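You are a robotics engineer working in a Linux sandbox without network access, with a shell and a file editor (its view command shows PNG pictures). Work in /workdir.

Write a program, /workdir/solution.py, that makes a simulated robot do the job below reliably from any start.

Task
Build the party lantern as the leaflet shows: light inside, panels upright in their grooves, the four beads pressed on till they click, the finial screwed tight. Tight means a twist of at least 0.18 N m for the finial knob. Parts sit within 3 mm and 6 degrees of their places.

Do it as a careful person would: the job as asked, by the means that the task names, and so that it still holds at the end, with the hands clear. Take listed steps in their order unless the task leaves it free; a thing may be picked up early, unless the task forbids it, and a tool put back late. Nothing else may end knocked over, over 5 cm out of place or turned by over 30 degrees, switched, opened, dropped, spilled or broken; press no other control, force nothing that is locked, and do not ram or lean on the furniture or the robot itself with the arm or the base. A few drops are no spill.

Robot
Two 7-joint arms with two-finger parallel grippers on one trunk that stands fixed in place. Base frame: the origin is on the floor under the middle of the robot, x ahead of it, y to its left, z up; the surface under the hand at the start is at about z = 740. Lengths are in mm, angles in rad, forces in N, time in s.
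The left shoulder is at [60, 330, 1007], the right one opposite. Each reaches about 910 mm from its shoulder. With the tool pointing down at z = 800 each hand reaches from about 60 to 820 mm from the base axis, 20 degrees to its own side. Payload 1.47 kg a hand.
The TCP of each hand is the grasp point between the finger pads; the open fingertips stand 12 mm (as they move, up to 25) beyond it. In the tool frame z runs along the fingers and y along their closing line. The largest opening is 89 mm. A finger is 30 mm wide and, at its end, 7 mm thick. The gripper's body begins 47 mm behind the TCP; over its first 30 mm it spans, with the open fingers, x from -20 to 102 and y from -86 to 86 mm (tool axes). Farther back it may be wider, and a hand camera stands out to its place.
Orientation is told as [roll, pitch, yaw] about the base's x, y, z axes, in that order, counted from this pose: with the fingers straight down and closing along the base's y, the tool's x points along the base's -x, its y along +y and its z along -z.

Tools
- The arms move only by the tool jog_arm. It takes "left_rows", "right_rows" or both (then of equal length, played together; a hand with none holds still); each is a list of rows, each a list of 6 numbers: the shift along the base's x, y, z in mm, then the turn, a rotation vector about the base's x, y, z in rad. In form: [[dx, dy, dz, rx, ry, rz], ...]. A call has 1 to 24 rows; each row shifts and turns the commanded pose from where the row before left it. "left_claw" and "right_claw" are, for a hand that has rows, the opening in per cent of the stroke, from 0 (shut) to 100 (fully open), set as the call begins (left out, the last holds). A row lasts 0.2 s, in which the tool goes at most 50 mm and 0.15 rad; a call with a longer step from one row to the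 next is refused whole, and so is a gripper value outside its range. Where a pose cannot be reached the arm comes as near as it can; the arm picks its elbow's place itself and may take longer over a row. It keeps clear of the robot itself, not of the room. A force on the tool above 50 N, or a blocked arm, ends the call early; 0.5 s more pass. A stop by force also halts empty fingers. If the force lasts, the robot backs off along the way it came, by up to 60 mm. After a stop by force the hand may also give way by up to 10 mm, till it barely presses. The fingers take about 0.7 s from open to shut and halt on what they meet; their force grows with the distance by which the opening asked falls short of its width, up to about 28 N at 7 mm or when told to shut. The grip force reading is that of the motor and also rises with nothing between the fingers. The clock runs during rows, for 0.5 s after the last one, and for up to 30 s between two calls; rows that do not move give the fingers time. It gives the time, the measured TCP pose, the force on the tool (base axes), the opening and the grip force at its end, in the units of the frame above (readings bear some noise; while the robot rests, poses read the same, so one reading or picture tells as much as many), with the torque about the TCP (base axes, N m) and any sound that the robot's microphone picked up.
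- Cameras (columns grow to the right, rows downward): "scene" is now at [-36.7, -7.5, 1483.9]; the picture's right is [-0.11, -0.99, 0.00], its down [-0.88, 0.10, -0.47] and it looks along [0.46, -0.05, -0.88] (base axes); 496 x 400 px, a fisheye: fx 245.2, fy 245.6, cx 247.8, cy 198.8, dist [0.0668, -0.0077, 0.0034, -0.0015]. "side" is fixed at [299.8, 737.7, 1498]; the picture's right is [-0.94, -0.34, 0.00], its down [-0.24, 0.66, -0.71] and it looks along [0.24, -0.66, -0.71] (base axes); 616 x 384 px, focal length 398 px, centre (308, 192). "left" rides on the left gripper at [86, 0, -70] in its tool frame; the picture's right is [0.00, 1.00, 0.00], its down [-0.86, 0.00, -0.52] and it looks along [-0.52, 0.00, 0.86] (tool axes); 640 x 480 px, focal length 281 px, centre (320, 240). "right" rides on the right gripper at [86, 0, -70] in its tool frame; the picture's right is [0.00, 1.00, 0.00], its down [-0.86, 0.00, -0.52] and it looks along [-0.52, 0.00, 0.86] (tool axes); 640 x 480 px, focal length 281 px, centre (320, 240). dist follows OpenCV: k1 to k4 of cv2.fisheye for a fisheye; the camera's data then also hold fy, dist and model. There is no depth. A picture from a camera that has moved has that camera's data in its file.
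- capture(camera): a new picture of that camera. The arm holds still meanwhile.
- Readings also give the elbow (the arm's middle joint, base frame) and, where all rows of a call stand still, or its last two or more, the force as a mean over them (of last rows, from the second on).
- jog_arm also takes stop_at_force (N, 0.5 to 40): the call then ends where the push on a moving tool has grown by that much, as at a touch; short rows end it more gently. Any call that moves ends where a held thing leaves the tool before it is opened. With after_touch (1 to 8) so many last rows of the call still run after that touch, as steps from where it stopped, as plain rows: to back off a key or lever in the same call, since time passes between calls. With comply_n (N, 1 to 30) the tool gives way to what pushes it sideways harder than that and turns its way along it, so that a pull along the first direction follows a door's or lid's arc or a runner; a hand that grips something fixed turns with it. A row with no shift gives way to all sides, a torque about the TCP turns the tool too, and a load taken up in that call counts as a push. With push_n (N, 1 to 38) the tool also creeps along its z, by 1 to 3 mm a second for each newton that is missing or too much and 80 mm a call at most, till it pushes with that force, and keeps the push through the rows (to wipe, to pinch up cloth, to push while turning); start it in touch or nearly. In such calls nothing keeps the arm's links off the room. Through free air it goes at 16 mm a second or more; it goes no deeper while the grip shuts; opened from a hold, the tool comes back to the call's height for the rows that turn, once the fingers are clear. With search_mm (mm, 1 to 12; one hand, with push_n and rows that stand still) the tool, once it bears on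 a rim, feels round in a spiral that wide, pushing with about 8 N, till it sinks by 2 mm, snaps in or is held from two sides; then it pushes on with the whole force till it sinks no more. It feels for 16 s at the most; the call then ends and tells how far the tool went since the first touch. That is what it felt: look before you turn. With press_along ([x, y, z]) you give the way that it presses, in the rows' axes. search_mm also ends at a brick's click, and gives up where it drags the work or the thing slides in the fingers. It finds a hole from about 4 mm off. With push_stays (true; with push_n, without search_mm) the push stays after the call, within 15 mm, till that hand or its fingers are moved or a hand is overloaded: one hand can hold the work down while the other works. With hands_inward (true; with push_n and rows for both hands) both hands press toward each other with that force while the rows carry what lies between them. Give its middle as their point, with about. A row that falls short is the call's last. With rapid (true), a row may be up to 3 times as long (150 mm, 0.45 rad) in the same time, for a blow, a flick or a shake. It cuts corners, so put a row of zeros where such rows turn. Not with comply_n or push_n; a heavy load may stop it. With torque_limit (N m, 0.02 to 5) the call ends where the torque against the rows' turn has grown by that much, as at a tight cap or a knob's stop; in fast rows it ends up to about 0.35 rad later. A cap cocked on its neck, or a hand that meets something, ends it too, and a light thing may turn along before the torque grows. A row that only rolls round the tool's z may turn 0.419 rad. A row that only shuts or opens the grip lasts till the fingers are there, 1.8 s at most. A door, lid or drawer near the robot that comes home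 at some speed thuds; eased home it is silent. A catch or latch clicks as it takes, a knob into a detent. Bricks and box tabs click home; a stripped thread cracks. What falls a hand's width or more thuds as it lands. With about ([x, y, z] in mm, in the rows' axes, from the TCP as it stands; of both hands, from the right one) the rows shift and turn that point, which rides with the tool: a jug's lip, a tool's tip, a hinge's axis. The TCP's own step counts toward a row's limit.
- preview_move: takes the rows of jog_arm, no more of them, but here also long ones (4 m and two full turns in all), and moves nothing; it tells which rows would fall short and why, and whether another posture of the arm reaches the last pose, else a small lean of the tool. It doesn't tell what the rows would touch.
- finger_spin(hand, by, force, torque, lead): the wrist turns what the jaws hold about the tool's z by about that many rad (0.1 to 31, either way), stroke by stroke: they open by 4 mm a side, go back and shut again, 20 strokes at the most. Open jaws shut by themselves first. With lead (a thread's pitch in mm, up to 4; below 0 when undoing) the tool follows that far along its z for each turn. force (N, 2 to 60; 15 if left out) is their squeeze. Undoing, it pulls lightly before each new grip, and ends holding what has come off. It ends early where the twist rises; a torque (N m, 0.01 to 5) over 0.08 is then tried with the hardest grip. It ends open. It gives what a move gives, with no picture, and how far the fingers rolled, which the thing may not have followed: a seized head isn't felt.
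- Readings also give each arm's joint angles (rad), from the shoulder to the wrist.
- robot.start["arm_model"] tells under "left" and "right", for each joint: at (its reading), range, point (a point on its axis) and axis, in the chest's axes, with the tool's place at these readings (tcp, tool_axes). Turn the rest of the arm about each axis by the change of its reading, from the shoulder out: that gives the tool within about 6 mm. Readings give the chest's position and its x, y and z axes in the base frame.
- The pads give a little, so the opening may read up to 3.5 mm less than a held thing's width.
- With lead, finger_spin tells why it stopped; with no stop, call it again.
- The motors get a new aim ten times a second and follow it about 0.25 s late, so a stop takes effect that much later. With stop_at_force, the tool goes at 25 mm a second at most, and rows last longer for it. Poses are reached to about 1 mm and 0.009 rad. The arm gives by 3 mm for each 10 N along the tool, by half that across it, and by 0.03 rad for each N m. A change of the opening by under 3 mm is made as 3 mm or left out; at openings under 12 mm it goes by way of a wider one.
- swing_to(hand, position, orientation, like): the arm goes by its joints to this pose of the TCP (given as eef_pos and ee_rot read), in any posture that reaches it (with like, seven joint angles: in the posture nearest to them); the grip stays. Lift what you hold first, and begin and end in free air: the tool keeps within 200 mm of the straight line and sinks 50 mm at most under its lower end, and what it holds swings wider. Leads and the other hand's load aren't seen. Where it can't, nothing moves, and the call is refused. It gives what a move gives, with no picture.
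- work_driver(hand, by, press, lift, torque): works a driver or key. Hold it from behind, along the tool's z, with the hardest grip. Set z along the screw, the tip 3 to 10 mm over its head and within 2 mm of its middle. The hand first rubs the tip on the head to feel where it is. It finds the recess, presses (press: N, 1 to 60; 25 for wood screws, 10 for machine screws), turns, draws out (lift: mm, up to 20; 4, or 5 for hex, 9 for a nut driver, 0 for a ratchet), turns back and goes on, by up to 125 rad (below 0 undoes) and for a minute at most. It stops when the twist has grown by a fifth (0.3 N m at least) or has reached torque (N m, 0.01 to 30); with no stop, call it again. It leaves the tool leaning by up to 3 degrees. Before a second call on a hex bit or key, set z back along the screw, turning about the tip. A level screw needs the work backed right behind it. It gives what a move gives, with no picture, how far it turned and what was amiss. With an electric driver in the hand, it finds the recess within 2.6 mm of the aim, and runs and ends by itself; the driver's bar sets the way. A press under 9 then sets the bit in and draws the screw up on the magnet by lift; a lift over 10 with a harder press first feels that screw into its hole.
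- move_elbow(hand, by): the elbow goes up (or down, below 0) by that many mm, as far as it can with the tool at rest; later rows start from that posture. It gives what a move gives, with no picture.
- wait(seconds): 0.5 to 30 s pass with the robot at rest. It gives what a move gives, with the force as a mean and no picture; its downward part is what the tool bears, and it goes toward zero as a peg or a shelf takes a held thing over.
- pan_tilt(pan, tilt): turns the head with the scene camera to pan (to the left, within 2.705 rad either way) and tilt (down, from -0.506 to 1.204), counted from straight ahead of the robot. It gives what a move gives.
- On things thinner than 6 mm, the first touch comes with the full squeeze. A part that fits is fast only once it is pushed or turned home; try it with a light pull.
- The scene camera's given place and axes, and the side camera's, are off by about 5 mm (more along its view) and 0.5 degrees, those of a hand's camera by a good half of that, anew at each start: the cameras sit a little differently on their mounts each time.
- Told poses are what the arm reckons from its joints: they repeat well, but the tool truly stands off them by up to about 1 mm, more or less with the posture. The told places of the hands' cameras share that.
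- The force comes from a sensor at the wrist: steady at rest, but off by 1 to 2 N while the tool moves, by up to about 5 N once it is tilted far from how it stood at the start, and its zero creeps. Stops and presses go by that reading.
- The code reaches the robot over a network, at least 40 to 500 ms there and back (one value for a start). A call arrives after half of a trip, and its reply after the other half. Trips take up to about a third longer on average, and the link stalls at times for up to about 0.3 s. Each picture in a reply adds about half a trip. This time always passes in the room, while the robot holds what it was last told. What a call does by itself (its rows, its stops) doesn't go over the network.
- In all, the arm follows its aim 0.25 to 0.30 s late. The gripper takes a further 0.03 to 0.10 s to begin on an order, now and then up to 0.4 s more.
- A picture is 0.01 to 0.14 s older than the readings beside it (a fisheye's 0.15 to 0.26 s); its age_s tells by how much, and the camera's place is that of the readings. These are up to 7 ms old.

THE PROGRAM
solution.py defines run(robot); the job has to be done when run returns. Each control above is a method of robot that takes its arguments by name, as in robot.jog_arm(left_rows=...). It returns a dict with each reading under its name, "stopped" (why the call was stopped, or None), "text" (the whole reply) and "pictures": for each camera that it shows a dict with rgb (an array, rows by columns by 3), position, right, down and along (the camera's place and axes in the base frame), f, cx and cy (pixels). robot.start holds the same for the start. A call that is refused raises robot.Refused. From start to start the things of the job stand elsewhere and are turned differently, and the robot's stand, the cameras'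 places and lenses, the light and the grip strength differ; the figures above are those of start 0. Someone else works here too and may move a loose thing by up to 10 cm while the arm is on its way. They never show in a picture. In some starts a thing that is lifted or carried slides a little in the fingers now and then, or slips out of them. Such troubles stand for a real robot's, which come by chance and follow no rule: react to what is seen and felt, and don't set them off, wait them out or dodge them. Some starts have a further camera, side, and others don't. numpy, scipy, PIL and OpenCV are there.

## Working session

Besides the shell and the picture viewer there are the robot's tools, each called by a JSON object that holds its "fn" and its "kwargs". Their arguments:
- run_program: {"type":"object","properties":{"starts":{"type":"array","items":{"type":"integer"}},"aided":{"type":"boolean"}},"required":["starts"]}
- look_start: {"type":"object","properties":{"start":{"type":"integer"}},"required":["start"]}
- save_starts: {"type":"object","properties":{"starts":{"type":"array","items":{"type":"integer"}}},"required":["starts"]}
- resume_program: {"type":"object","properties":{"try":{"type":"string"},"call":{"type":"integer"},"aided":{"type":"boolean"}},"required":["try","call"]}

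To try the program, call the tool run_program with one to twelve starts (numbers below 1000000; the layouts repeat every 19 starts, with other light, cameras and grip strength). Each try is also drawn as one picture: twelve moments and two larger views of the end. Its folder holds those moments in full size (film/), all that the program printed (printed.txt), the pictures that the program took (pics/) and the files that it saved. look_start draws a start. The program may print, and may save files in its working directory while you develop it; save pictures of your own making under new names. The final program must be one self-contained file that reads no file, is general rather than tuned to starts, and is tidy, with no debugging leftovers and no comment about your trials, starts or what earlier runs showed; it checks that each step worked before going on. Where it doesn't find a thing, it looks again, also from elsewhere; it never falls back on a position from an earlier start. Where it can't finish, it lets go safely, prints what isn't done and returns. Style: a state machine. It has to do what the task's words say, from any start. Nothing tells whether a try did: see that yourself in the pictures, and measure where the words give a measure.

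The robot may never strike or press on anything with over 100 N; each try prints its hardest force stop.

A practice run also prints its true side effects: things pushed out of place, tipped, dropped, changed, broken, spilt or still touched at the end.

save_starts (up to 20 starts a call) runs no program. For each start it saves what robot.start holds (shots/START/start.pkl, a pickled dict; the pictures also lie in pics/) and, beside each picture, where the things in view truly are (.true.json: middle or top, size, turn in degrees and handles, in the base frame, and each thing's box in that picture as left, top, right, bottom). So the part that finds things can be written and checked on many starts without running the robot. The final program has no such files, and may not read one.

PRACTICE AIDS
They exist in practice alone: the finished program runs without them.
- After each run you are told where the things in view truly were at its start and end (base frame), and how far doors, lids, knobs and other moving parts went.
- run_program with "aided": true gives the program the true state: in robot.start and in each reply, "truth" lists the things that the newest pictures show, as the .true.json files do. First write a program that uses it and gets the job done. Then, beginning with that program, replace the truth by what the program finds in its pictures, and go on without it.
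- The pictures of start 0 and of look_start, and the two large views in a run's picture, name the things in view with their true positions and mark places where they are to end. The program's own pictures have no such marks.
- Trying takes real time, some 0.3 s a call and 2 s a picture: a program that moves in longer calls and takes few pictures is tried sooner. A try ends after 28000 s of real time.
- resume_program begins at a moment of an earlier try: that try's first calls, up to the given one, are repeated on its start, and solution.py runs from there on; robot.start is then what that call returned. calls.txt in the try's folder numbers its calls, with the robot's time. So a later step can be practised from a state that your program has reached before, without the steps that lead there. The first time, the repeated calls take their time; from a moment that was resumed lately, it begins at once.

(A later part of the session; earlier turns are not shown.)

```bash
cd /workdir && cat src/a_head.py src/e_arm.py
```

```text
"""Builds the party lantern in the order of its leaflet.

The hand cameras find the parts: colour marks give a rough pose, and a fit of the part's
edges gives the exact one.  A state machine (Builder) does the work:

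    finding   begin, measure, take_stock, relocate, search, inspect
    deciding  choose, make_room, draw_lantern
    taking    approach, reach, grasp, carry
    placing   line_up, enter, seat, click, press_home, screw, tighten, release, check, tick_off
    righting  set_down, find_slot, leave_in_rack, take_back: for a part that has fallen over
    ending    recover, give_up, finish

Lengths are in mm and angles in rad.  A pose is a 4x4 matrix; a part's own frame has
its origin in the middle of its foot and z along its axis.
"""
import functools
import heapq
import itertools
import math
from collections import Counter, namedtuple

import cv2
import numpy as np
from scipy.spatial import ConvexHull
from scipy.spatial.transform import Rotation

# ------------------------------------------------------------------ poses

X, Y, Z = np.eye(3)
DOWN = np.diag([-1.0, 1.0, -1.0])       # the tool's axes with the fingers straight down
QUARTER, HALF, FULL = math.pi / 2, math.pi, 2 * math.pi


def unit(v):
    return np.asarray(v, float) / (np.linalg.norm(v) + 1e-12)


def turn(vector):
    return cv2.Rodrigues(np.asarray(vector, float))[0]


def turn_of(matrix):
    return Rotation.from_matrix(matrix).as_rotvec()


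def pose(position=(0, 0, 0), axes=None):
    result = np.eye(4)
    result[:3, 3] = position
    if axes is not None:
        result[:3, :3] = axes
    return result


def inverse(p):
    return pose(-p[:3, :3].T @ p[:3, 3], p[:3, :3].T)


def apply(p, points):
    return np.asarray(points, float) @ p[:3, :3].T + p[:3, 3]


def shifted(p, shift):
    return pose(p[:3, 3] + shift, p[:3, :3])


def nudged(p, step, axes=np.eye(3)):
    """The pose shifted by step[:3] and turned about its origin by step[3:6], both in axes."""
    return pose(p[:3, 3] + axes @ step[:3], turn(axes @ step[3:6]) @ p[:3, :3])


def step_between(a, b):
    """The shift and the turn, in the base's axes, that take the pose a to b."""
    return np.r_[b[:3, 3] - a[:3, 3], turn_of(b[:3, :3] @ a[:3, :3].T)]


def gap_between(a, b):
    """How far apart two poses are: a distance and an angle."""
    step = step_between(a, b)
    return np.linalg.norm(step[:3]), np.linalg.norm(step[3:])


def raised(p, height):
    return shifted(p, Z * height)


def upright(position, yaw=0.0):
    return pose(position, turn(Z * yaw))


def yaw_of(p):
    return np.arctan2(p[..., 1, 0] - p[..., 0, 1], p[..., 0, 0] + p[..., 1, 1])


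def tilt_of(p):
    return math.acos(np.clip(p[2, 2], -1, 1))


def rotation_onto(a, b):
    """The least turn that takes the direction a to b."""
    return unit(np.cross(a, b)) * math.acos(np.clip(unit(a) @ unit(b), -1, 1))


def wrap(angle, period=FULL):
    return (angle + period / 2) % period - period / 2


def heading(angle):
    return np.array([math.cos(angle), math.sin(angle), 0.0])


def apart(a, b):
    """The level distance of two poses."""
    return float(np.linalg.norm(a[:2, 3] - b[:2, 3]))


def ramp(value, zero, one):
    return np.clip((value - zero) / (one - zero), 0, 1)


# ------------------------------------------------------------------ the arms

class Trouble(Exception):
    """Something did not go as planned."""


def camera_of(shot):
    left, _, right = np.linalg.svd(np.c_[shot["right"], shot["down"], shot["along"]])
    return pose(shot["position"], left @ right)


def lean_of(tool):
    """The turn that takes straight down to the tool's z."""
    return rotation_onto(-Z, tool[:3, 2])


class Arm:
    """One arm with its gripper and camera.  tool is the measured pose and aim the commanded one."""

    WRIST, OFFSET, UPPER, LOWER = 247.0, 76.0, 298.0, 351.0     # lengths of its links
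    FOLDED, SPAN = 145.0, 644.0                                 # from the shoulder to the forearm's end
    EASY = (0.05, -0.72, -0.44, 2.23, -0.28, 1.58)              # its joints when parked, but for the last
    PACE, SPIN = 45.0, 0.14                                     # the longest row
    GRAIN = np.array([0.55] * 3 + [0.006] * 3)                  # how nearly a pose can be reached

    def __init__(self, robot, side):
        self.robot, self.side, self.sign = robot, side, 1 if side == "left" else -1
        self.shoulder = np.array([60.0, 330.0 * self.sign, 1007.0])
        self.load, self.clicked = [], False     # load: the held shape, with its pose in the tool's frame
        self.mount = MOUNT
        told = camera_of(robot.start["pictures"][side]) @ inverse(MOUNT)
        self.offset = told[:3, 3] - robot.start[f"{side}_eef_pos"]      # from the readings to the camera's places
        self.read(robot.start)
        self.aim = self.tool

    def read(self, reply):
        axes = Rotation.from_euler("xyz", reply[f"{self.side}_ee_rot"]).as_matrix() @ DOWN
        self.tool = pose(reply[f"{self.side}_eef_pos"] + self.offset, axes)
        self.opening = float(reply[f"{self.side}_opening"])
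        self.force = np.array(reply[f"{self.side}_wrist_force"], float)
        self.torque = np.array(reply[f"{self.side}_ft_torque"], float)
        first, *_, last = self.sign * np.array(reply[f"{self.side}_joint angles"])
        self.twist = last + wrap(self.twist_of(self.tool) - last)
        self.wound = abs(first + self.bearing(self.tool)) > 1.6     # the shoulder creeps round from move to move
        self.stopped, self.text = reply.get("stopped"), reply.get("text", "")
        self.listen(reply)

    def listen(self, reply):
        self.clicked |= any(sound in str(reply.get("heard")) for sound in ("snap", "click"))

    def picture(self, shot):
        return Picture(shot, camera_of(shot) @ inverse(MOUNT), self.mount, self.opening)

    def look(self):
        reply = self.robot.capture(camera=self.side)
        picture = self.picture(reply["pictures"][self.side])
        self.listen(reply)
        self.offset = self.offset + 0.2 * np.clip(picture.tool[:3, 3] - self.tool[:3, 3], -0.5, 0.5)
        self.tool = picture.tool
        return picture

    # ---- what the arm can reach

    def pivot(self, tool):
        """Where the forearm ends, counted from the shoulder."""
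        axis = tool[:3, 2]
        wrist = tool[:3, 3] - self.WRIST * axis - self.shoulder
        return wrist - self.OFFSET * unit(wrist - (wrist @ axis) * axis)

    def span(self, tool):
        return float(np.linalg.norm(self.pivot(tool)))

    def forearm(self, tool):
        """The forearm's pose, with the elbow up."""
        pivot = self.pivot(tool)
        span = np.linalg.norm(pivot)
        bend = math.acos(np.clip((span ** 2 + self.LOWER ** 2 - self.UPPER ** 2) / (2 * span * self.LOWER), -1, 1))
        along = turn(unit(np.cross(-pivot, Z)) * bend) @ -pivot
        return pose(self.shoulder + pivot, turn(rotation_onto(Z, along)))

    def bearing(self, tool):
        x, y, _ = tool[:3, 3] - self.WRIST * tool[:3, 2] - self.shoulder
        return math.atan2(y, x)

    def twist_of(self, tool):
        """The roll of the wrist, 0 with the camera away from the shoulder; it ends short of a half turn."""
        return wrap(yaw_of(tool[:3, :3] @ DOWN) - self.bearing(tool) - HALF)

    def posed(self, position, twist, lean=np.zeros(3)):
        yaw = twist + HALF + self.bearing(pose(position, turn(lean) @ DOWN))
        return pose(position, turn(lean) @ turn(Z * yaw) @ DOWN)

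    def parking(self):
        """A pose out of the way."""
        return self.posed(np.array([300.0, 500.0 * self.sign, 1090.0]), np.clip(self.twist, -2, 2))

    def within_reach(self, tool):
        """The pose, drawn in toward the shoulder as far as need be."""
        for _ in range(100):
            if self.span(tool) <= self.SPAN:
                break
            tool = shifted(tool, -4 * heading(self.bearing(tool)))
        return tool

    def strain(self, tool):
        """How awkward a pose is; infinite if it is out of reach."""
        span, twist = self.span(tool), self.twist_of(tool)
        if not self.FOLDED < span <= self.SPAN:
            return math.inf
        return float(2 * ramp(span, 590, self.SPAN) ** 2 + 2 * ramp(span, 220, 100) + 4 * ramp(abs(twist), 2.0, 3.0)
                     + 0.15 * abs(twist - self.twist) + 3 * np.linalg.norm(lean_of(tool))
                     + 8 * ramp(-self.sign * tool[1, 3], 80, 480))

    def sweep(self, start, goal, twist, count=None):
        """Poses from start, where the wrist has this twist, to goal, without rolling through its stop."""
        first = np.r_[start[:3, 3], twist + wrap(self.twist_of(start) - twist), lean_of(start)]
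        change = np.r_[goal[:3, 3], self.twist_of(goal), lean_of(goal)] - first
        if count is None:
            roll = change[3] + wrap(self.bearing(goal) - self.bearing(start))
            angle = np.linalg.norm(np.r_[roll, change[4:]])
            count = math.ceil(max(np.linalg.norm(change[:3]) / self.PACE, angle / self.SPIN, 0.9) * 1.1)
        return [self.posed(v[:3], v[3], v[4:]) for v in first + np.arange(1, count + 1)[:, None] / count * change]

    def can_follow(self, way):
        rows = [step_between(a, b).tolist() for a, b in zip([self.aim, *way], way)]
        return "fall short" not in self.robot.preview_move(**{f"{self.side}_rows": rows})["text"]

    # ---- moving

    def jog(self, rows, opening=None, **options):
        if opening is not None:
            options[f"{self.side}_claw"] = min(100.0, 100.0 * opening / STROKE)
        self.read(self.robot.jog_arm(**{f"{self.side}_rows": [list(map(float, row)) for row in rows]}, **options))
        for row in rows:
            self.aim = nudged(self.aim, row)
        off = step_between(self.aim, self.tool)
        self.aim = nudged(self.aim, off * (np.abs(off) > 3 * self.GRAIN))
        if self.stopped or "push_n" in options:
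            self.aim = self.tool

    def follow(self, way, opening=None, **options):
        """Takes the tool through the poses; a repeated pose is a pause.  Gives whether it was stopped."""
        rows = []
        for a, b in zip([self.aim, *way], way):
            step = step_between(a, b)
            count = math.ceil(max(np.linalg.norm(step[:3]) / 49, np.linalg.norm(step[3:]) / 0.148, 0.9))
            rows += [step / count] * count
        for first in range(0, len(rows), 24):
            self.jog(rows[first:first + 24], opening, **options)
            if self.stopped:
                return True
        return False

    def move(self, way, opening=None, exact=True):
        """Follows a way through free air and, if it has to be exact, makes sure of its last pose."""
        free = np.linalg.norm(self.force) + 9
        for part in (way, way[-1:]):
            if self.follow(part, opening) or np.linalg.norm(self.force) > free:
                raise Trouble(f"the {self.side} arm was stopped: {self.stopped or 'it touches something'}")
            distance, angle = gap_between(self.tool, way[-1])
            if distance < 2.5 and angle < 0.02:
                return
        if exact and (distance > 6 or angle > 0.06):
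            raise Trouble(f"the {self.side} arm fell short of its pose")

    def swing_to_parking(self):
        """Goes to the parking pose by the joints, which undoes what they have crept."""
        goal = self.parking()
        self.read(self.robot.swing_to(hand=self.side, position=goal[:3, 3].tolist(),
                                      orientation=[0.0, 0.0, float(yaw_of(goal[:3, :3] @ DOWN))],
                                      like=[*self.EASY, float(self.sign * self.twist_of(goal) + 0.33)]))
        self.aim = self.tool

    def rise(self, opening=None):
        """Lifts the hand off the work."""
        goal = self.within_reach(raised(self.aim, 55))
        self.follow([raised(self.aim, 15), goal], opening)
        if gap_between(self.tool, goal)[0] > 4:         # a push leaves the aim deeper than the tool
            self.follow([goal])

    def settle(self, held, goal, slack):
        """Trims the tool's pose till the held part is at the goal."""
        for _ in range(4):
            error = step_between(self.tool @ held, goal)
            error *= np.abs(error) > self.GRAIN * (1, 1, 3, 1, 1, 1) * slack
            if not error.any():
                return
            self.follow([nudged(self.aim @ held, error) @ inverse(held)])

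    def lower(self, depth, force, careful=()):
        """Goes straight down till it touches, slowly at the end and around the careful depths."""
        depths, done = [], 0.0
        while done < depth:
            ahead = min(d - done for d in (*careful, depth) if d + 4 > done)
            done = min(depth, done + np.clip(ahead - 6, 2, 40))
            depths.append(done)
        return self.follow([raised(self.aim, -d) for d in depths], stop_at_force=force)

    def creep(self, depth, force):
        """Goes straight down till it touches, so slowly that it hardly presses harder than that."""
        return self.follow([raised(self.aim, -d) for d in np.arange(1, max(depth, 1) + 1)], stop_at_force=force)

    def press(self, force, seconds, **options):
        """Pushes straight down with this force."""
        self.jog(np.zeros((round(seconds / 0.2), 6)), push_n=force, press_along=[0, 0, -1], **options)

    def set_fingers(self, opening):
        self.jog(np.zeros((1, 6)), opening)

    def spin(self, angle, **options):
        self.read(self.robot.finger_spin(hand=self.side, by=angle, **options))
        self.aim = self.tool
```

```bash
cd /workdir && cat src/g_plan.py
```

```text
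# ------------------------------------------------------------------ planning

GAP = 14.0          # how much wider than a part the fingers open
HOVER = 8.0         # a part is lined up this far above the lantern's top

# tool is the tool's pose in the held part's frame.  The fingers may come in along their
# length, from back away, and may move the part by squaring as they close.
Hold = namedtuple("Hold", "cost lean tool back squaring", defaults=[0.0, np.eye(4)])
End = namedtuple("End", "cost part lift")           # a part's pose, left or reached by a straight lift
Plan = namedtuple("Plan", "arm seen hold pick put seats")       # seen: the part's pose when it was planned


@functools.lru_cache(maxsize=None)
def holds_of(kind):
    """The ways to hold a kind of part; the first has the tool on the part's axis."""
    grip, holds = GRIPS[kind], []
    fingers, rest = hand_shapes(round(grip.width + 3))
    bites = [grip.bite, 5] + [2.5] * (kind in KNOBS)
    leans = [0, 10, 20, 30] + [45, 60, 70, 80, 90] * (len(kind.rests) > 1) + [100, 112] * (kind in KNOBS)
    for lean in np.radians(leans):
        pads = [(edge, bite) for edge in (0, 4, 8, -7)[:4 if lean < 0.2 else 3] for bite in bites]
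        if not lean:
            pads = [(edge, grip.bite) for edge in ((0,) if kind.period else (0, -4, 4, -8, 8))]
        for side in (1, -1) if lean else (1,):
            axes = turn(Y * side * lean) @ DOWN
            for touch in np.array(grip.touches, float):
                for edge, bite in pads:
                    across = edge * side * (-1 if lean > 1.6 else 1)
                    tool = pose(touch + axes @ (across, 0, bite - tip_reach(grip.width)), axes)
                    cost = (0.05 * abs(edge) + 0.1 * (grip.bite - bite) + 4 * (bite < 5)
                            + np.abs(touch - grip.touches[0]) @ (0.02, 0, 0.25))
                    if (clearance(fingers, tool, kind.shape, np.eye(4), 2) > 0.7
                            and clearance(rest, tool, kind.shape, np.eye(4), 5) > 3):
                        holds.append(Hold(cost, lean, tool))
    return holds


@functools.lru_cache(maxsize=None)
def pinches():
    """The ways to take a fallen panel by an edge or a corner, from a slant if need be."""
    width, holds = GRIPS[PANEL].width, []
    fingers, reach = hand_shapes(round(width + GAP))[0], tip_reach(width)
    places = [(share, lean, 0) for share in (0, 0.35, -0.35, 0.65, -0.65, 0.85, -0.85) for lean in (0, 0.45, -0.45)]
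    places += [(1, lean, 4) for lean in (0.35, 0.79, 1.22)]
    skews = [(1, 0, GAP / 2)] + list(itertools.product((1, -1), (0.2, 0.4, 0.6, 0.78, 0.95), (1.5, 3.5, 6)))
    for stand, (share, lean, extra), bite in itertools.product(ON_EDGE, places, (17, 11, 7.5, 5)):
        corner = apply(stand, PANEL.shape.corners).max(0)
        edge = inverse(stand) @ pose(corner * (share, 0, 1), turn(Y * lean) @ DOWN)
        depth = pose(Z * (bite + extra - reach))
        for way, skew, play in skews:       # play: between the panel's edge and the finger under it
            tipped = edge @ pose(Y * way * width / 2, turn(X * -way * skew))
            coming = tipped @ pose(Y * way * (play - (width + GAP) / 2))
            room = clearance(fingers, coming @ depth, PANEL.shape, np.eye(4), 5)
            if room > 1.2:
                cost = 0.3 * (17 - bite) + 3 * (bite < 6) + 3 * skew + abs(lean) + abs(share) + 2 * ramp(room, 5, 1)
                holds.append(Hold(cost, lean, edge @ depth, 32.0, coming @ inverse(edge)))
    return holds


class Planner:
    """Chooses an arm and a hold for a part, and ways through the air."""

    def __init__(self, scene, arms):
        self.scene, self.arms, self.working = scene, arms, None

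    def hand_over_to(self, arm):
        """Makes this the working arm, once the other one is out of the way."""
        for other in self.arms:
            if other is not arm:
                self.park(other)
        if arm.wound and not arm.load:
            self.park(arm)
        self.working = arm

    def park(self, arm):
        if apart(arm.tool, arm.parking()) > 20 or arm.wound:
            self.working = arm
            if arm.follow(self.route(arm, arm.parking(), arm.opening)):
                raise Trouble(f"the {arm.side} arm was stopped: {arm.stopped}")
            arm.swing_to_parking()

    def obstacles(self, without=None):
        return Obstacles(self.scene.bodies(without))

    def crowding(self, arm, tool, back, width, obstacles):
        """How cramped the hand is on its way down to this pose and up again; infinite if it has no room."""
        (fingers, rest), shut = hand_shapes(round(width + GAP)), hand_shapes(round(width))[0]
        if (self.scene.headroom(shut, tool, 1.5) < 0.6
                or self.scene.headroom(fingers, tool, 1.5) < 0.6 or self.scene.headroom(rest, tool, 3) < 6):
            return math.inf
        way = [raised(tool, height) @ pose(-Z * away) for away in {0, back / 2, back} for height in (0, 15, 35, 70)]
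        near = obstacles.room([(fingers, at) for at in way] + [(shut, tool)] * (back > 0), 7)
        if near < 0.6:
            return math.inf
        far = obstacles.room([(rest, at) for at in way] + [(FOREARM, arm.forearm(tool))], 15)
        return math.inf if far < 2.5 else float(3 * ramp(near, 7, 0) + 3 * ramp(far, 15, 3) + 4 * (far < 4))

    @staticmethod
    def ranked(arm, hold, ends):
        """The ends that the arm reaches with this hold, the easiest first, as (cost, end)."""
        costs = [(end.cost + arm.strain(end.part @ hold.tool), end) for end in ends
                 if arm.span(raised(end.part, end.lift) @ hold.tool) <= arm.SPAN]
        return sorted((item for item in costs if item[0] < math.inf), key=lambda item: item[0])

    def easiest(self, arm, hold, back, ranked, width, obstacles, banned):
        best = (math.inf, None)
        for cost, end in ranked:
            tool = end.part @ hold.tool
            if cost >= best[0]:
                break
            if not any(other is arm and np.less(gap_between(tool, at), (40, 0.2)).all() for other, at in banned):
                cost += self.crowding(arm, tool, back, width, obstacles)
                best = min(best, (cost, end), key=lambda item: item[0])
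        return best

    @staticmethod
    def takings(thing, loosely):
        """The poses that the thing can be taken in, each with a cost; the fingers square a lying knob."""
        skews = [0.0]
        if thing.kind in KNOBS and tilt_of(thing.pose) > 1:
            skews += [0.2, -0.2, 0.4, -0.4] + [0.8, -0.8, 1.2, -1.2, QUARTER] * (loosely and thing.kind is BEAD)
        return [(8 * abs(skew), thing.kind.shape.nudged(twin, np.r_[0, 0, 0, Z * skew]))
                for twin in thing.kind.twins(thing.pose) for skew in skews]

    def transfer(self, thing, holds, puts, seats, takings=None):
        """The easiest plan that takes the thing to one of puts(hold), or None."""
        shape, obstacles, queue, banned = thing.kind.shape, self.obstacles(thing), [], list(thing.failed)
        top, width = apply(thing.pose, shape.corners)[:, 2].max(), GRIPS[thing.kind].width
        fingers, takings = hand_shapes(round(width + GAP))[0], takings or self.takings(thing, not seats)
        for hold in holds:
            picks = []
            for cost, twin in takings:
                part, slant = twin @ hold.squaring, 0.0 if hold.back else abs(twin[2, 1])
                tool = part @ hold.tool
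                if tool[2, 2] < -0.4 and slant < 0.6 and fingers.bottom(tool) > TABLE - 1:
                    lift = max(45.0, top + 20 - fingers.bottom(tool), MAT + 30 - shape.bottom(part))
                    picks.append(End(cost + 20 * slant ** 2, part, lift))
            for arm in self.arms:
                ends = [self.ranked(arm, hold, picks)]
                ends.append(self.ranked(arm, hold, puts(hold)) if ends[0] else [])
                if all(ends):
                    own = hold._replace(cost=hold.cost + 0.5 * (arm is not self.working))
                    queue.append((own.cost + ends[0][0][0] + ends[1][0][0], len(queue), arm, own, ends, None))
        heapq.heapify(queue)
        while queue and len(banned) < 20:
            cost, order, arm, hold, ends, plan = heapq.heappop(queue)
            if plan is None:
                pick = self.easiest(arm, hold, hold.back, ends[0], width, obstacles, banned)
                put = self.easiest(arm, hold, 0.0, ends[1], width, obstacles, banned) if pick[1] else pick
                if put[1]:
                    plan = Plan(arm, thing.pose, hold, pick[1], put[1], seats)
                    heapq.heappush(queue, (hold.cost + pick[0] + put[0], order, arm, hold, ends, plan))
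                continue
            self.hand_over_to(arm)
            beyond = self.beyond_reach(plan)
            note("plan", thing.kind.name, arm.side, cost, "lean", math.degrees(hold.lean), hold.cost, plan.pick.part @ hold.tool, plan.put.part @ hold.tool, "ok" if beyond is None else "no")  #dev
            if beyond is None:
                return plan
            banned.append((arm, beyond))
            queue = [item[:5] + (None,) for item in queue] + [(cost, order, arm, hold, ends, None)]
            heapq.heapify(queue)
        return None

    @staticmethod
    def beyond_reach(plan):
        """Asks the robot; gives the first of the plan's two tool poses that it can't reach."""
        arm, way = plan.arm, []
        at, twist = arm.aim, arm.twist
        for end, back in ((plan.pick, plan.hold.back), (plan.put, 0.0)):
            tool = end.part @ plan.hold.tool
            hover, away = raised(tool, end.lift), pose(-Z * back)
            level = max(at[2, 3], hover[2, 3])
            sweep = arm.sweep(raised(at, level - at[2, 3]), raised(hover @ away, level - hover[2, 3]), twist, 6)
            way += [*map(arm.within_reach, sweep), hover @ away, tool @ away, tool, hover]
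            if not arm.can_follow(way):
                return tool
            at, twist = hover, arm.twist_of(hover)
        return None

    def free_spots(self, thing, most=5):
        """Roomy places on the mat, well apart from each other, each with a cost for being near the table's edge."""
        scene, obstacles = self.scene, self.obstacles(thing)
        spots = grid(apply(scene.mat, (*MAT_MIDDLE, 0)), 400, 25.0)
        room = -scene.beyond_mat(spots) + 10
        for low, high in zip(obstacles.lows, obstacles.highs):
            outside = np.maximum(low - spots, spots - high)[:, :2].clip(0)
            room = np.minimum(room, np.linalg.norm(outside, axis=1))
        costs = 2 * ramp(apply(inverse(scene.mat), spots)[:, 0], MAT_MIDDLE[0], MAT_MIDDLE[0] - MAT_HALF[0])
        worth = np.minimum(room, 90) - 0.03 * np.linalg.norm(spots - thing.middle, axis=1) - 15 * costs
        chosen = []
        for index in np.argsort(-worth):
            if (len(chosen) < most and room[index] > thing.kind.shape.high[0] + 20
                    and all(np.linalg.norm(spots[index] - spot) > 70 for _, spot in chosen)):
                chosen.append((costs[index], spots[index]))
        return chosen

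    def to_lantern(self, thing, place):
        kind, scene = thing.kind, self.scene
        if any(clearance(kind.shape, scene.base @ place, other.kind.shape, other.pose, 1) < 0
               for other in scene.loose if other is not thing):
            return None
        lift = scene.lantern.high[2] + HOVER - place[2, 3]
        ends = [End(0.0, twin, lift) for twin in kind.twins(scene.base @ place)]
        holds = [hold for hold in holds_of(kind) if hold.lean < (0.8 if kind is POST else 0.55)]
        return self.transfer(thing, holds[:1] if kind is FINIAL else holds, lambda hold: ends, True)

    def to_a_free_spot(self, thing, poses, takings=None):
        """Leaves the part on a free spot, turned as one of the poses, which come with costs."""
        kind, spots = thing.kind, self.free_spots(thing)
        fingers = hand_shapes(round(GRIPS[kind].width))[0]

        def puts(hold):
            ends = []
            for cost, at in poses:
                foot = kind.shape.bottom(at)
                drop = max(0.0, foot + 1.5 - fingers.bottom(at @ hold.tool))
                if drop < 5 and (at @ hold.tool)[2, 2] < -0.4:
                    ends += [End(cost + risk + 0.3 * drop, upright(spot + Z * (drop - foot), yaw) @ at, 40.0)
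                             for risk, spot in spots for yaw in np.arange(0, FULL, FULL / 12)]
            return ends

        return self.transfer(thing, holds_of(kind), puts, False, takings)

    def to_its_foot(self, thing):
        """Stands the part up; a squat one rights itself from a slant."""
        slants = (0.0,) if thing.kind.period else (0.0, 0.17, -0.17, 0.32, -0.32, 0.47, -0.47)
        return self.to_a_free_spot(thing, [(5 * abs(slant), pose(axes=turn(Y * slant))) for slant in slants])

    def to_a_better_place(self, thing):
        """Lays the part down as it lies now, but turned another way."""
        return self.to_a_free_spot(thing, [(0.0, pose(axes=turn(Y * side * QUARTER))) for side in (1, -1)])

    def out_of_a_corner(self, thing):
        """Takes a bead that is hemmed in like a ball, whichever way it lies."""
        ways = BEAD.twins(pose(thing.middle - BEAD.shape.middle, self.scene.mat[:3, :3]))
        poses = [(abs(slant), pose(axes=turn(Y * slant))) for slant in (0, 0.8, -0.8)]
        return self.to_a_free_spot(thing, poses, [(0.0, way) for way in ways]) if thing.kind is BEAD else None

    def to_a_rack(self, thing):
        """Stands a fallen panel in a free rack, a corner first; one that stands on a wrong edge is turned."""
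        scene, ends = self.scene, []
        others = Obstacles([(other.kind.shape, other.pose) for other in scene.loose if other is not thing]
                           + [(scene.lantern, scene.base)])
        stands = scene.rack_of(thing.pose) is not None
        for rack, stand, slant, yaw in itertools.product(scene.racks(), ON_EDGE, (0.08, -0.08), (0, HALF)):
            part = rack @ upright(Z * 4, yaw) @ pose(axes=turn(Y * slant)) @ stand
            if not (stands and tilt_of(part) > tilt_of(thing.pose) - 0.5) and others.room([(PANEL.shape, part)], 4) > 3:
                ends.append(End(2 * tilt_of(stand), part, RACK_TOP + 12))

        def puts(hold):
            return [end for end in ends if (end.part @ hold.tool)[2, 2] < -0.5]

        return self.transfer(thing, pinches(), puts, False)

    def plan(self, thing, place):
        """A plan that takes the thing to its place in the lantern or, failing that, makes it easier to take."""
        if thing.kind is PANEL:
            return tilt_of(thing.pose) < 0.15 and self.to_lantern(thing, place) or self.to_a_rack(thing)
        return (self.to_lantern(thing, place) or self.to_its_foot(thing) or self.to_a_better_place(thing)
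                or self.out_of_a_corner(thing))

    def overreach(self, shift=0.0):
        """How far the lantern's top is beyond easy reach, after this shift."""
        top = raised(shifted(self.scene.base, shift) @ STEPS[-1].place, 2 * HOVER) @ holds_of(FINIAL)[0].tool
        return min(arm.span(top) for arm in self.arms) - Arm.SPAN + 10

    def lantern_shift(self, thing=None):
        """A short shift of the lantern on the mat that brings it into reach, or clear of the thing."""
        scene, others = self.scene, Obstacles(self.scene.bodies(thing)[1:])

        def cost(shift):
            at = shifted(scene.base, shift)
            gain = clearance(BASE.shape, at, thing.kind.shape, thing.pose, 46) if thing else 0.0
            amiss = [self.overreach(shift) + 14 * (not thing), scene.beyond_mat(apply(at, square(62, 0))).max(),
                     5 - others.room([(BASE.shape, at)], 5)]
            return np.linalg.norm(shift) - 2 * gain + 10 * np.maximum(amiss, 0).sum()

        lengths = (0, 25, 35, 45) if thing else range(15, 150, 10)
        return min((length * heading(k * FULL / 16) for length in lengths for k in range(16)), key=cost)

    def handle(self, shift):
        """An arm, a tool pose and a width to draw the lantern by: on its frame or, before that is on, a rod."""
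        base = self.scene.base
        frames = [twin for kind, place in self.scene.built if kind is FRAME for twin in kind.twins(base @ place)]
        tools = [frame @ holds_of(FRAME)[0].tool @ upright((0, 0, 0), roll) for frame in frames for roll in (0, HALF)]
        tools = tools or [base @ pose((*rod, ROD_TOP - 19 + tip_reach(5)), turn(Z * k * QUARTER) @ DOWN)
                          for rod in RODS for k in range(4)]
        arm, tool = min(itertools.product(self.arms, tools),
                        key=lambda way: way[0].strain(raised(way[1], 45)) - 0.1 * way[1][:3, 3] @ unit(shift))
        return arm, tool, GRIPS[FRAME].width if frames else 5.0

    def tips_at(self, point):
        """An arm and a pose with its shut fingertips at the point, as upright as the reach allows."""
        options = []
        for arm in self.arms:
            outward = unit((point - arm.shoulder) * (1, 1, 0))
            for lean in (np.cross(outward, Z) * angle for angle in np.radians([0, 5, 10, 15, 20, 30])):
                tool = arm.posed(point + turn(lean) @ Z * tip_reach(0), np.clip(arm.twist, -2, 2), lean)
                options.append((arm.strain(tool) + 25 * np.linalg.norm(lean) + (arm is not self.working), arm, tool))
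        return min(options, key=lambda option: option[0])[1:]

    def route(self, arm, goal, opening):
        """A way up, across and down to the goal; a long one passes higher than the lantern's top."""
        other = next(other for other in self.arms if other is not arm)
        obstacles = Obstacles(self.scene.bodies() + [(PALM, other.tool), (FOREARM, other.forearm(other.tool))])
        carried = [*arm.load, *((shape, np.eye(4)) for shape in hand_shapes(round(opening)))]
        start = arm.aim
        floor = MAT + (self.scene.lantern.high[2] if apart(start, goal) > 130 else 15)
        wanted = 18 if apart(start, goal) > 20 or gap_between(start, goal)[1] > 0.3 else 4

        def room(tool):
            bodies = [(shape, tool @ at) for shape, at in carried]
            above = min(shape.bottom(at) for shape, at in bodies) - floor
            return above if above < wanted else obstacles.room(bodies + [(FOREARM, arm.forearm(tool))], 20)

        for level in np.arange(max(start[2, 3], goal[2, 3]), 1250, 20):
            first, last = (raised(at, level - at[2, 3]) for at in (start, goal))
            across = [arm.within_reach(at) for at in [first, *arm.sweep(first, last, arm.twist)]]
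            if all(room(at) >= wanted for at in across[::-1]):
                rises, sinks = (int(level - at[2, 3] > 3) for at in (start, goal))
                return across[:1] * (2 * rises) + across[1:] + across[-1:] * sinks + [goal]
        raise Trouble(f"the {arm.side} arm has no free way")

    def view(self, arm, point, height, twist):
        """A pose from which the arm's camera sees the point well, at least this high above it."""
        tool = arm.posed(point + Z * height, twist)
        obstacles, hand = self.obstacles(), hand_shapes(round(STROKE))
        for extra in range(0, 300, 15):
            at = arm.within_reach(shifted(tool, Z * extra + tool[:3, 0] * (0.45 * (height + extra) - 55)))
            if arm.span(at) > arm.FOLDED and obstacles.room([(shape, at) for shape in hand], 25) >= 25:
                break
        return at
```

```bash
cd /workdir && sed -n 1,330p src/h_build.py
```

```text
# ------------------------------------------------------------------ the state machine

class Builder:
    """Each state is a method that does its share of the work and gives the next state."""

    TRIES = 14          # for each part
    HOME = 2.5          # how near a part has to be to its place
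    TWIST = 0.25        # N m, for the finial

    def __init__(self, robot):
        self.robot, self.scene = robot, Scene()
        self.arms = [Arm(robot, "left"), Arm(robot, "right")]
        self.planner = Planner(self.scene, self.arms)
        self.state, self.todo, self.tries = "begin", list(STEPS), 0
        self.unmeasured, self.views = list(self.arms), []
        self.thing = self.plan = self.lost_at = self.shift = None
        self.afterwards, self.doubts, self.pulls, self.tight = None, [], 0, False

    def run(self):
        while self.state:
            mark(self)  #dev
            try:
                self.state = getattr(self, self.state)()
            except (Trouble, self.robot.Refused) as trouble:
                print(f"{self.state}: {trouble}")
                note("TROUBLE", trouble)  #dev
                self.tries += 1
                ending = {"give_up": "finish", "finish": None}
                self.state = ending.get(self.state, "recover" if self.tries < self.TRIES + 4 else "give_up")
        left = [f"{name} ({count})" for name, count in Counter(step.kind.name for step in self.todo).items()]
        print("Not done: " + ", ".join(left + self.doubts) if left + self.doubts else "The lantern is built.")

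    # ---- helpers

    @property
    def arm(self):
        return self.planner.working

    @property
    def step(self):
        return self.todo[0]

    @property
    def width(self):
        return GRIPS[self.thing.kind].width

    @property
    def held(self):
        """The held part's pose in the tool's frame, or None."""
        return self.plan.arm.load[0][1] if self.plan and self.plan.arm.load else None

    @held.setter
    def held(self, at):
        self.plan.arm.load = [] if at is None else [(self.thing.kind.shape, at)]

    @property
    def clicked(self):
        return any(arm.clicked for arm in self.arms)

    def may_draw(self):
        """Whether the lantern still offers a hold to slide it by."""
        return self.pulls < 4 and any(step.kind is LARGE_ROOF for step in self.todo)

    def travel(self, arm, goal, opening=None, exact=True):
        self.planner.hand_over_to(arm)
        arm.move(self.planner.route(arm, goal, max(arm.opening, opening or 0)), opening, exact)

    def look_at(self, point, height, twist=None, arm=None):
        if arm is None:
            arm = min((arm for arm in self.arms if not arm.load),
                      key=lambda a: np.linalg.norm(point - a.shoulder) - 150 * (a is self.arm))
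        if twist is None:
            twist = float(np.clip(arm.twist, -2, 2))
        self.travel(arm, self.planner.view(arm, point, height, twist), STROKE, exact=False)
        return arm.look()

    def look_again(self, point, height):
        """Looks at the point from another side."""
        return self.look_at(point, height, self.arm.twist - math.copysign(1.6, self.arm.twist), self.arm)

    def seek(self, pictures, centre, radius):
        self.scene.find((LARGE_ROOF, FRAME, SMALL_ROOF, LIGHT, POST, PANEL, BEAD, FINIAL), pictures,
                        self.scene.spots(centre, radius))

    def scan(self, point):
        """Seeks the missing parts around a point, from two sides if need be."""
        pictures = []
        for look in (self.look_at, self.look_again):
            if self.scene.missing(self.step.kind):
                pictures.append(look(point, 165))
                self.seek(pictures, point, 260)

    def lose(self, thing):
        self.lost_at = thing.middle
        self.scene.loose.remove(thing)
        return "choose"

    def holding(self):
        return abs(self.plan.arm.opening - self.width) < min(5.0, 0.6 * self.width)

    def expect_held(self):
        if not self.holding():
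            raise Trouble(f"the {self.thing.kind.name} has left the fingers")

    def see_held(self, carried=True):
        """Takes a picture, and measures in it how the part sits in the fingers."""
        self.expect_held()
        picture = self.arm.look()
        fit = self.scene.fit_held(self.thing.kind, self.held, picture, carried)
        if fit.support > 0.35:
            held, planned = inverse(picture.tool) @ fit.pose, inverse(self.plan.hold.tool)
            if fit.level_support < 0.3:
                held[[0, 2], 3] = self.held[[0, 2], 3]
            self.held = pose(held[:3, 3], planned[:3, :3]) if gap_between(held, planned)[1] < 0.02 else held
        return picture

    def sees_lantern(self, picture):
        """Measures where the lantern stands, which may have been pushed."""
        scene, held = self.scene, [(shape, picture.tool @ at) for shape, at in self.arm.load]
        return scene.track_lantern([picture], held) or (scene.find_lantern([picture], 130, held)
                                                        and scene.track_lantern([picture], held))

    def pick_pose(self):
        """The pose in which the part is to be taken, moved as it has been seen to move since the plan was made."""
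        return self.thing.kind.nearest(self.thing.pose, self.plan.seen) @ inverse(self.plan.seen) @ self.plan.pick.part

    def goal(self):
        """The pose in which the part is to be left."""
        if not self.plan.seats:
            return self.plan.put.part
        depth = RIMS[self.thing.kind][0]
        entry = self.scene.base @ raised(self.step.place, depth)
        return self.thing.kind.nearest(upright(entry[:3, 3] - Z * depth, yaw_of(entry)), self.plan.put.part)

    def short_by(self):
        """How far the held part is above its place."""
        return (self.plan.arm.tool @ self.held)[2, 3] - self.goal()[2, 3]

    def in_place(self, at):
        """Whether a pose is that of this step's part in the lantern."""
        kind = self.step.kind
        distance, angle = gap_between(kind.nearest(self.scene.base @ self.step.place, at), at)
        return distance < (5.0 if kind is FINIAL else self.HOME + 0.5) and angle < 0.07

    def left_at_place(self):
        """Whether the part has been let go at its place."""
        return (self.thing in self.scene.loose and self.plan is not None and self.plan.seats
                and apart(self.thing.pose, self.goal()) < 20)

    def let_go(self):
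        """Opens the fingers and lifts them off the part."""
        arm, thing = self.arm, self.thing
        thing.pose, thing.sure, self.held = arm.tool @ self.held, False, None
        self.scene.loose.append(thing)
        arm.set_fingers(self.width + GAP)
        arm.rise()

    # ---- states: finding

    def begin(self):
        """Finds the base in the first pictures, or else by looking over the table."""
        if self.scene.find_lantern([arm.picture(self.robot.start["pictures"][arm.side]) for arm in self.arms], 400):
            return "measure"
        self.afterwards = "measure"
        return "relocate"

    def relocate(self):
        """Looks for the lantern from above, further and further from its last place."""
        scene = self.scene
        for shift in ((0, 0), (-90, 90), (-90, -90), (60, 200), (60, -200), (-150, 300), (-150, -300)):
            point = np.r_[scene.base[:2, 3] + shift, MAT]
            if scene.find_lantern([self.look_at(point, scene.lantern.high[2] + 80)], 400):
                return self.afterwards
        self.tries += 3
        raise Trouble("the lantern is not in view")

    def measure(self):
        """Measures one arm's camera on the base, and has it look over its side of the kit."""
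        scene, arm = self.scene, self.unmeasured[0]
        views, side = [], math.copysign(1, arm.twist)
        for twist in (1.9, 0.3, -1.4):
            views.append(self.look_at(scene.base[:3, 3], 195, side * twist, arm))
        if not scene.find_lantern(views[-1:], 140):
            self.tries, self.afterwards = self.tries + 1, "choose"
            return "relocate"
        base, support = calibrate(views, scene.base)
        note("calibrated", arm.side, base, support, step_between(MOUNT, views[0].mount) * [1, 1, 1, 1e3, 1e3, 1e3])  #dev
        if support < 0.5:
            raise Trouble("the views of the base don't agree")
        scene.base, arm.mount = base, views[0].mount
        views += [self.look_at(base[:3, 3] + (-60, across * arm.sign, 0), 215, None, arm) for across in (200, 380)]
        self.views += views
        self.unmeasured.remove(arm)
        return "choose"

    def take_stock(self):
        """Finds the mat, the leaflet and the parts in the pictures taken so far."""
        scene = self.scene
        if not scene.find_store(self.views):
            self.views = [self.look_at(scene.base[:3, 3] + 230 * heading(self.tries + k * FULL / 6), 220)
                          for k in range(6)]
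            raise Trouble("the posts and panels were not found")
        scene.find_leaflet(self.views)
        self.seek(self.views, apply(scene.mat, (*MAT_MIDDLE, 0)), 520)
        self.views, self.tries = [], 0
        return "choose"

    def search(self):
        """Looks where a part was last seen and, if there is no other of its kind, all over the mat and around it."""
        scene, kind = self.scene, self.step.kind
        points = [apply(scene.mat, (*(MAT_MIDDLE + (x, y)), 0)) for x in (-130, 110) for y in range(-380, 381, 190)]
        point = np.r_[(self.arm.tool[:3, 3] if self.lost_at is None else self.lost_at)[:2], MAT]
        self.lost_at = None
        if scene.deck() > PLATE and apart(pose(point), scene.base) < 160:       # it may be caught on the lantern
            self.scan(scene.base[:3, 3] + Z * scene.deck())
        self.scan(point)
        while not any(thing.kind is kind for thing in scene.loose):
            if not points:
                self.tries += 4
                raise Trouble(f"the {kind.name} was not found")
            points.sort(key=lambda p: -np.linalg.norm(p - point))
            point = points.pop()
            self.scan(point)
        return "choose"

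    def inspect(self):
        """Looks closely, from two sides, at a part that lies or leans."""
        scene, thing = self.scene, self.thing
        point = np.r_[thing.middle[:2], max(MAT, thing.middle[2] - 60)]
        pictures = [self.look_at(point, 90), self.look_again(point, 90)]
        found = scene.sightings(thing.kind, pictures, scene.spots(point, 24), thing)
        if not found:
            self.tries += 1
            return self.lose(thing)
        thing.kind, thing.pose, thing.sure = found[0].kind, found[0].fit.pose, True
        note("inspected", thing.kind.name, thing.pose, found[0].fit.support, found[0].colour, "headroom", scene.headroom(thing.kind.shape, thing.pose))  #dev
        done = thing.kind is self.step.kind and self.left_at_place() and self.in_place(thing.pose)
        return "tick_off" if done else "choose"

    def choose(self):
        """Picks a part for the next step, and plans how to move it."""
        if not self.todo or self.tries >= self.TRIES:
            return "give_up"
        if self.unmeasured or self.scene.mat is None:
            return "measure" if self.unmeasured else "take_stock"
        planner, place = self.planner, self.step.place
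        if self.may_draw() and planner.overreach() > 0:
            self.shift = planner.lantern_shift()
            return "draw_lantern"
        things = [thing for thing in self.scene.loose if thing.kind is self.step.kind]
        if not things or self.lost_at is not None:
            return "search"
        target = self.scene.base @ place
        things.sort(key=lambda t: (t is not self.thing, np.linalg.norm((t.middle - target[:3, 3])[:2]) > 90,
                                   tilt_of(t.pose) > 0.3, abs(t.pose[0, 3] - target[0, 3])))
        for self.thing in things:
            if not self.thing.sure:
                return "inspect"
            self.plan = planner.plan(self.thing, place)
            if self.plan:
                return "approach"
        if any(thing.failed for thing in things):
            for thing in things:
                thing.failed.clear()
            return "choose"
        return "make_room"

    def make_room(self):
        """Moves what keeps the hand from a fallen part: the lantern, or another loose part."""
        scene, planner, thing = self.scene, self.planner, self.thing
        self.tries += 2

        def gap(shape, at):
            return clearance(shape, at, thing.kind.shape, thing.pose, 45)

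        if thing.kind is not PANEL and thing.kind.shape.bottom(thing.pose) < MAT + 5:
            others = [other for other in scene.loose if other is not thing and other.kind not in LONG]
            for other in sorted(others, key=lambda other: gap(other.kind.shape, other.pose)):
                if gap(other.kind.shape, other.pose) < min(45, gap(BASE.shape, scene.base)):
                    self.thing, self.plan = other, planner.to_its_foot(other)
                    if self.plan:
                        return "approach"
            self.shift = planner.lantern_shift(thing)
            if self.may_draw() and self.shift.any():
                return "draw_lantern"
        raise Trouble(f"there is no way to take the {thing.kind.name}")

    def draw_lantern(self):
        """Slides the lantern a little way over the mat."""
        scene, before = self.scene, self.scene.base
        self.pulls, self.afterwards = self.pulls + 1, "choose"
        arm, tool, width = self.planner.handle(self.shift)
        self.travel(arm, raised(tool, 45), width + GAP + 4)
        if not self.sees_lantern(arm.look()) or apart(scene.base, before) > 10:
            return "relocate"
        arm.move([raised(scene.base @ inverse(before) @ tool, 45)])
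        if arm.lower(45, 6):
            raise Trouble("the fingers met something on the lantern")
        arm.set_fingers(0)
        start = arm.tool
        if arm.opening > 1.5:
            arm.follow([shifted(arm.aim, self.shift * share) for share in np.linspace(0.1, 1, 10)], stop_at_force=15)
        scene.base = shifted(scene.base, (arm.tool - start)[:3, 3] * (1, 1, 0))
        arm.set_fingers(width + GAP + 4)
        arm.rise()
        return "choose" if self.sees_lantern(arm.look()) else "relocate"

    # ---- states: taking

    def approach(self):
        """Goes above the part, and makes sure that it still is where it was."""
        plan, thing = self.plan, self.thing
        hover = raised(plan.pick.part, plan.pick.lift) @ plan.hold.tool
        self.travel(plan.arm, hover @ pose(-Z * plan.hold.back), self.width + GAP)
        self.tries += 1
        support = self.scene.track(thing, self.arm.look())
        if support < Scene.GLIMPSED:
            return self.lose(thing)
        if support < Scene.SEEN:
            thing.failed.append((plan.arm, plan.pick.part @ plan.hold.tool))
            return "inspect"
        distance, angle = gap_between(self.pick_pose(), plan.pick.part)
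        if distance > 4 or angle > 0.15:
            thing.sure = self.scene.stands_on_mat(thing.kind, thing.pose)
            return "choose"
        return "reach"

    def reach(self):
```

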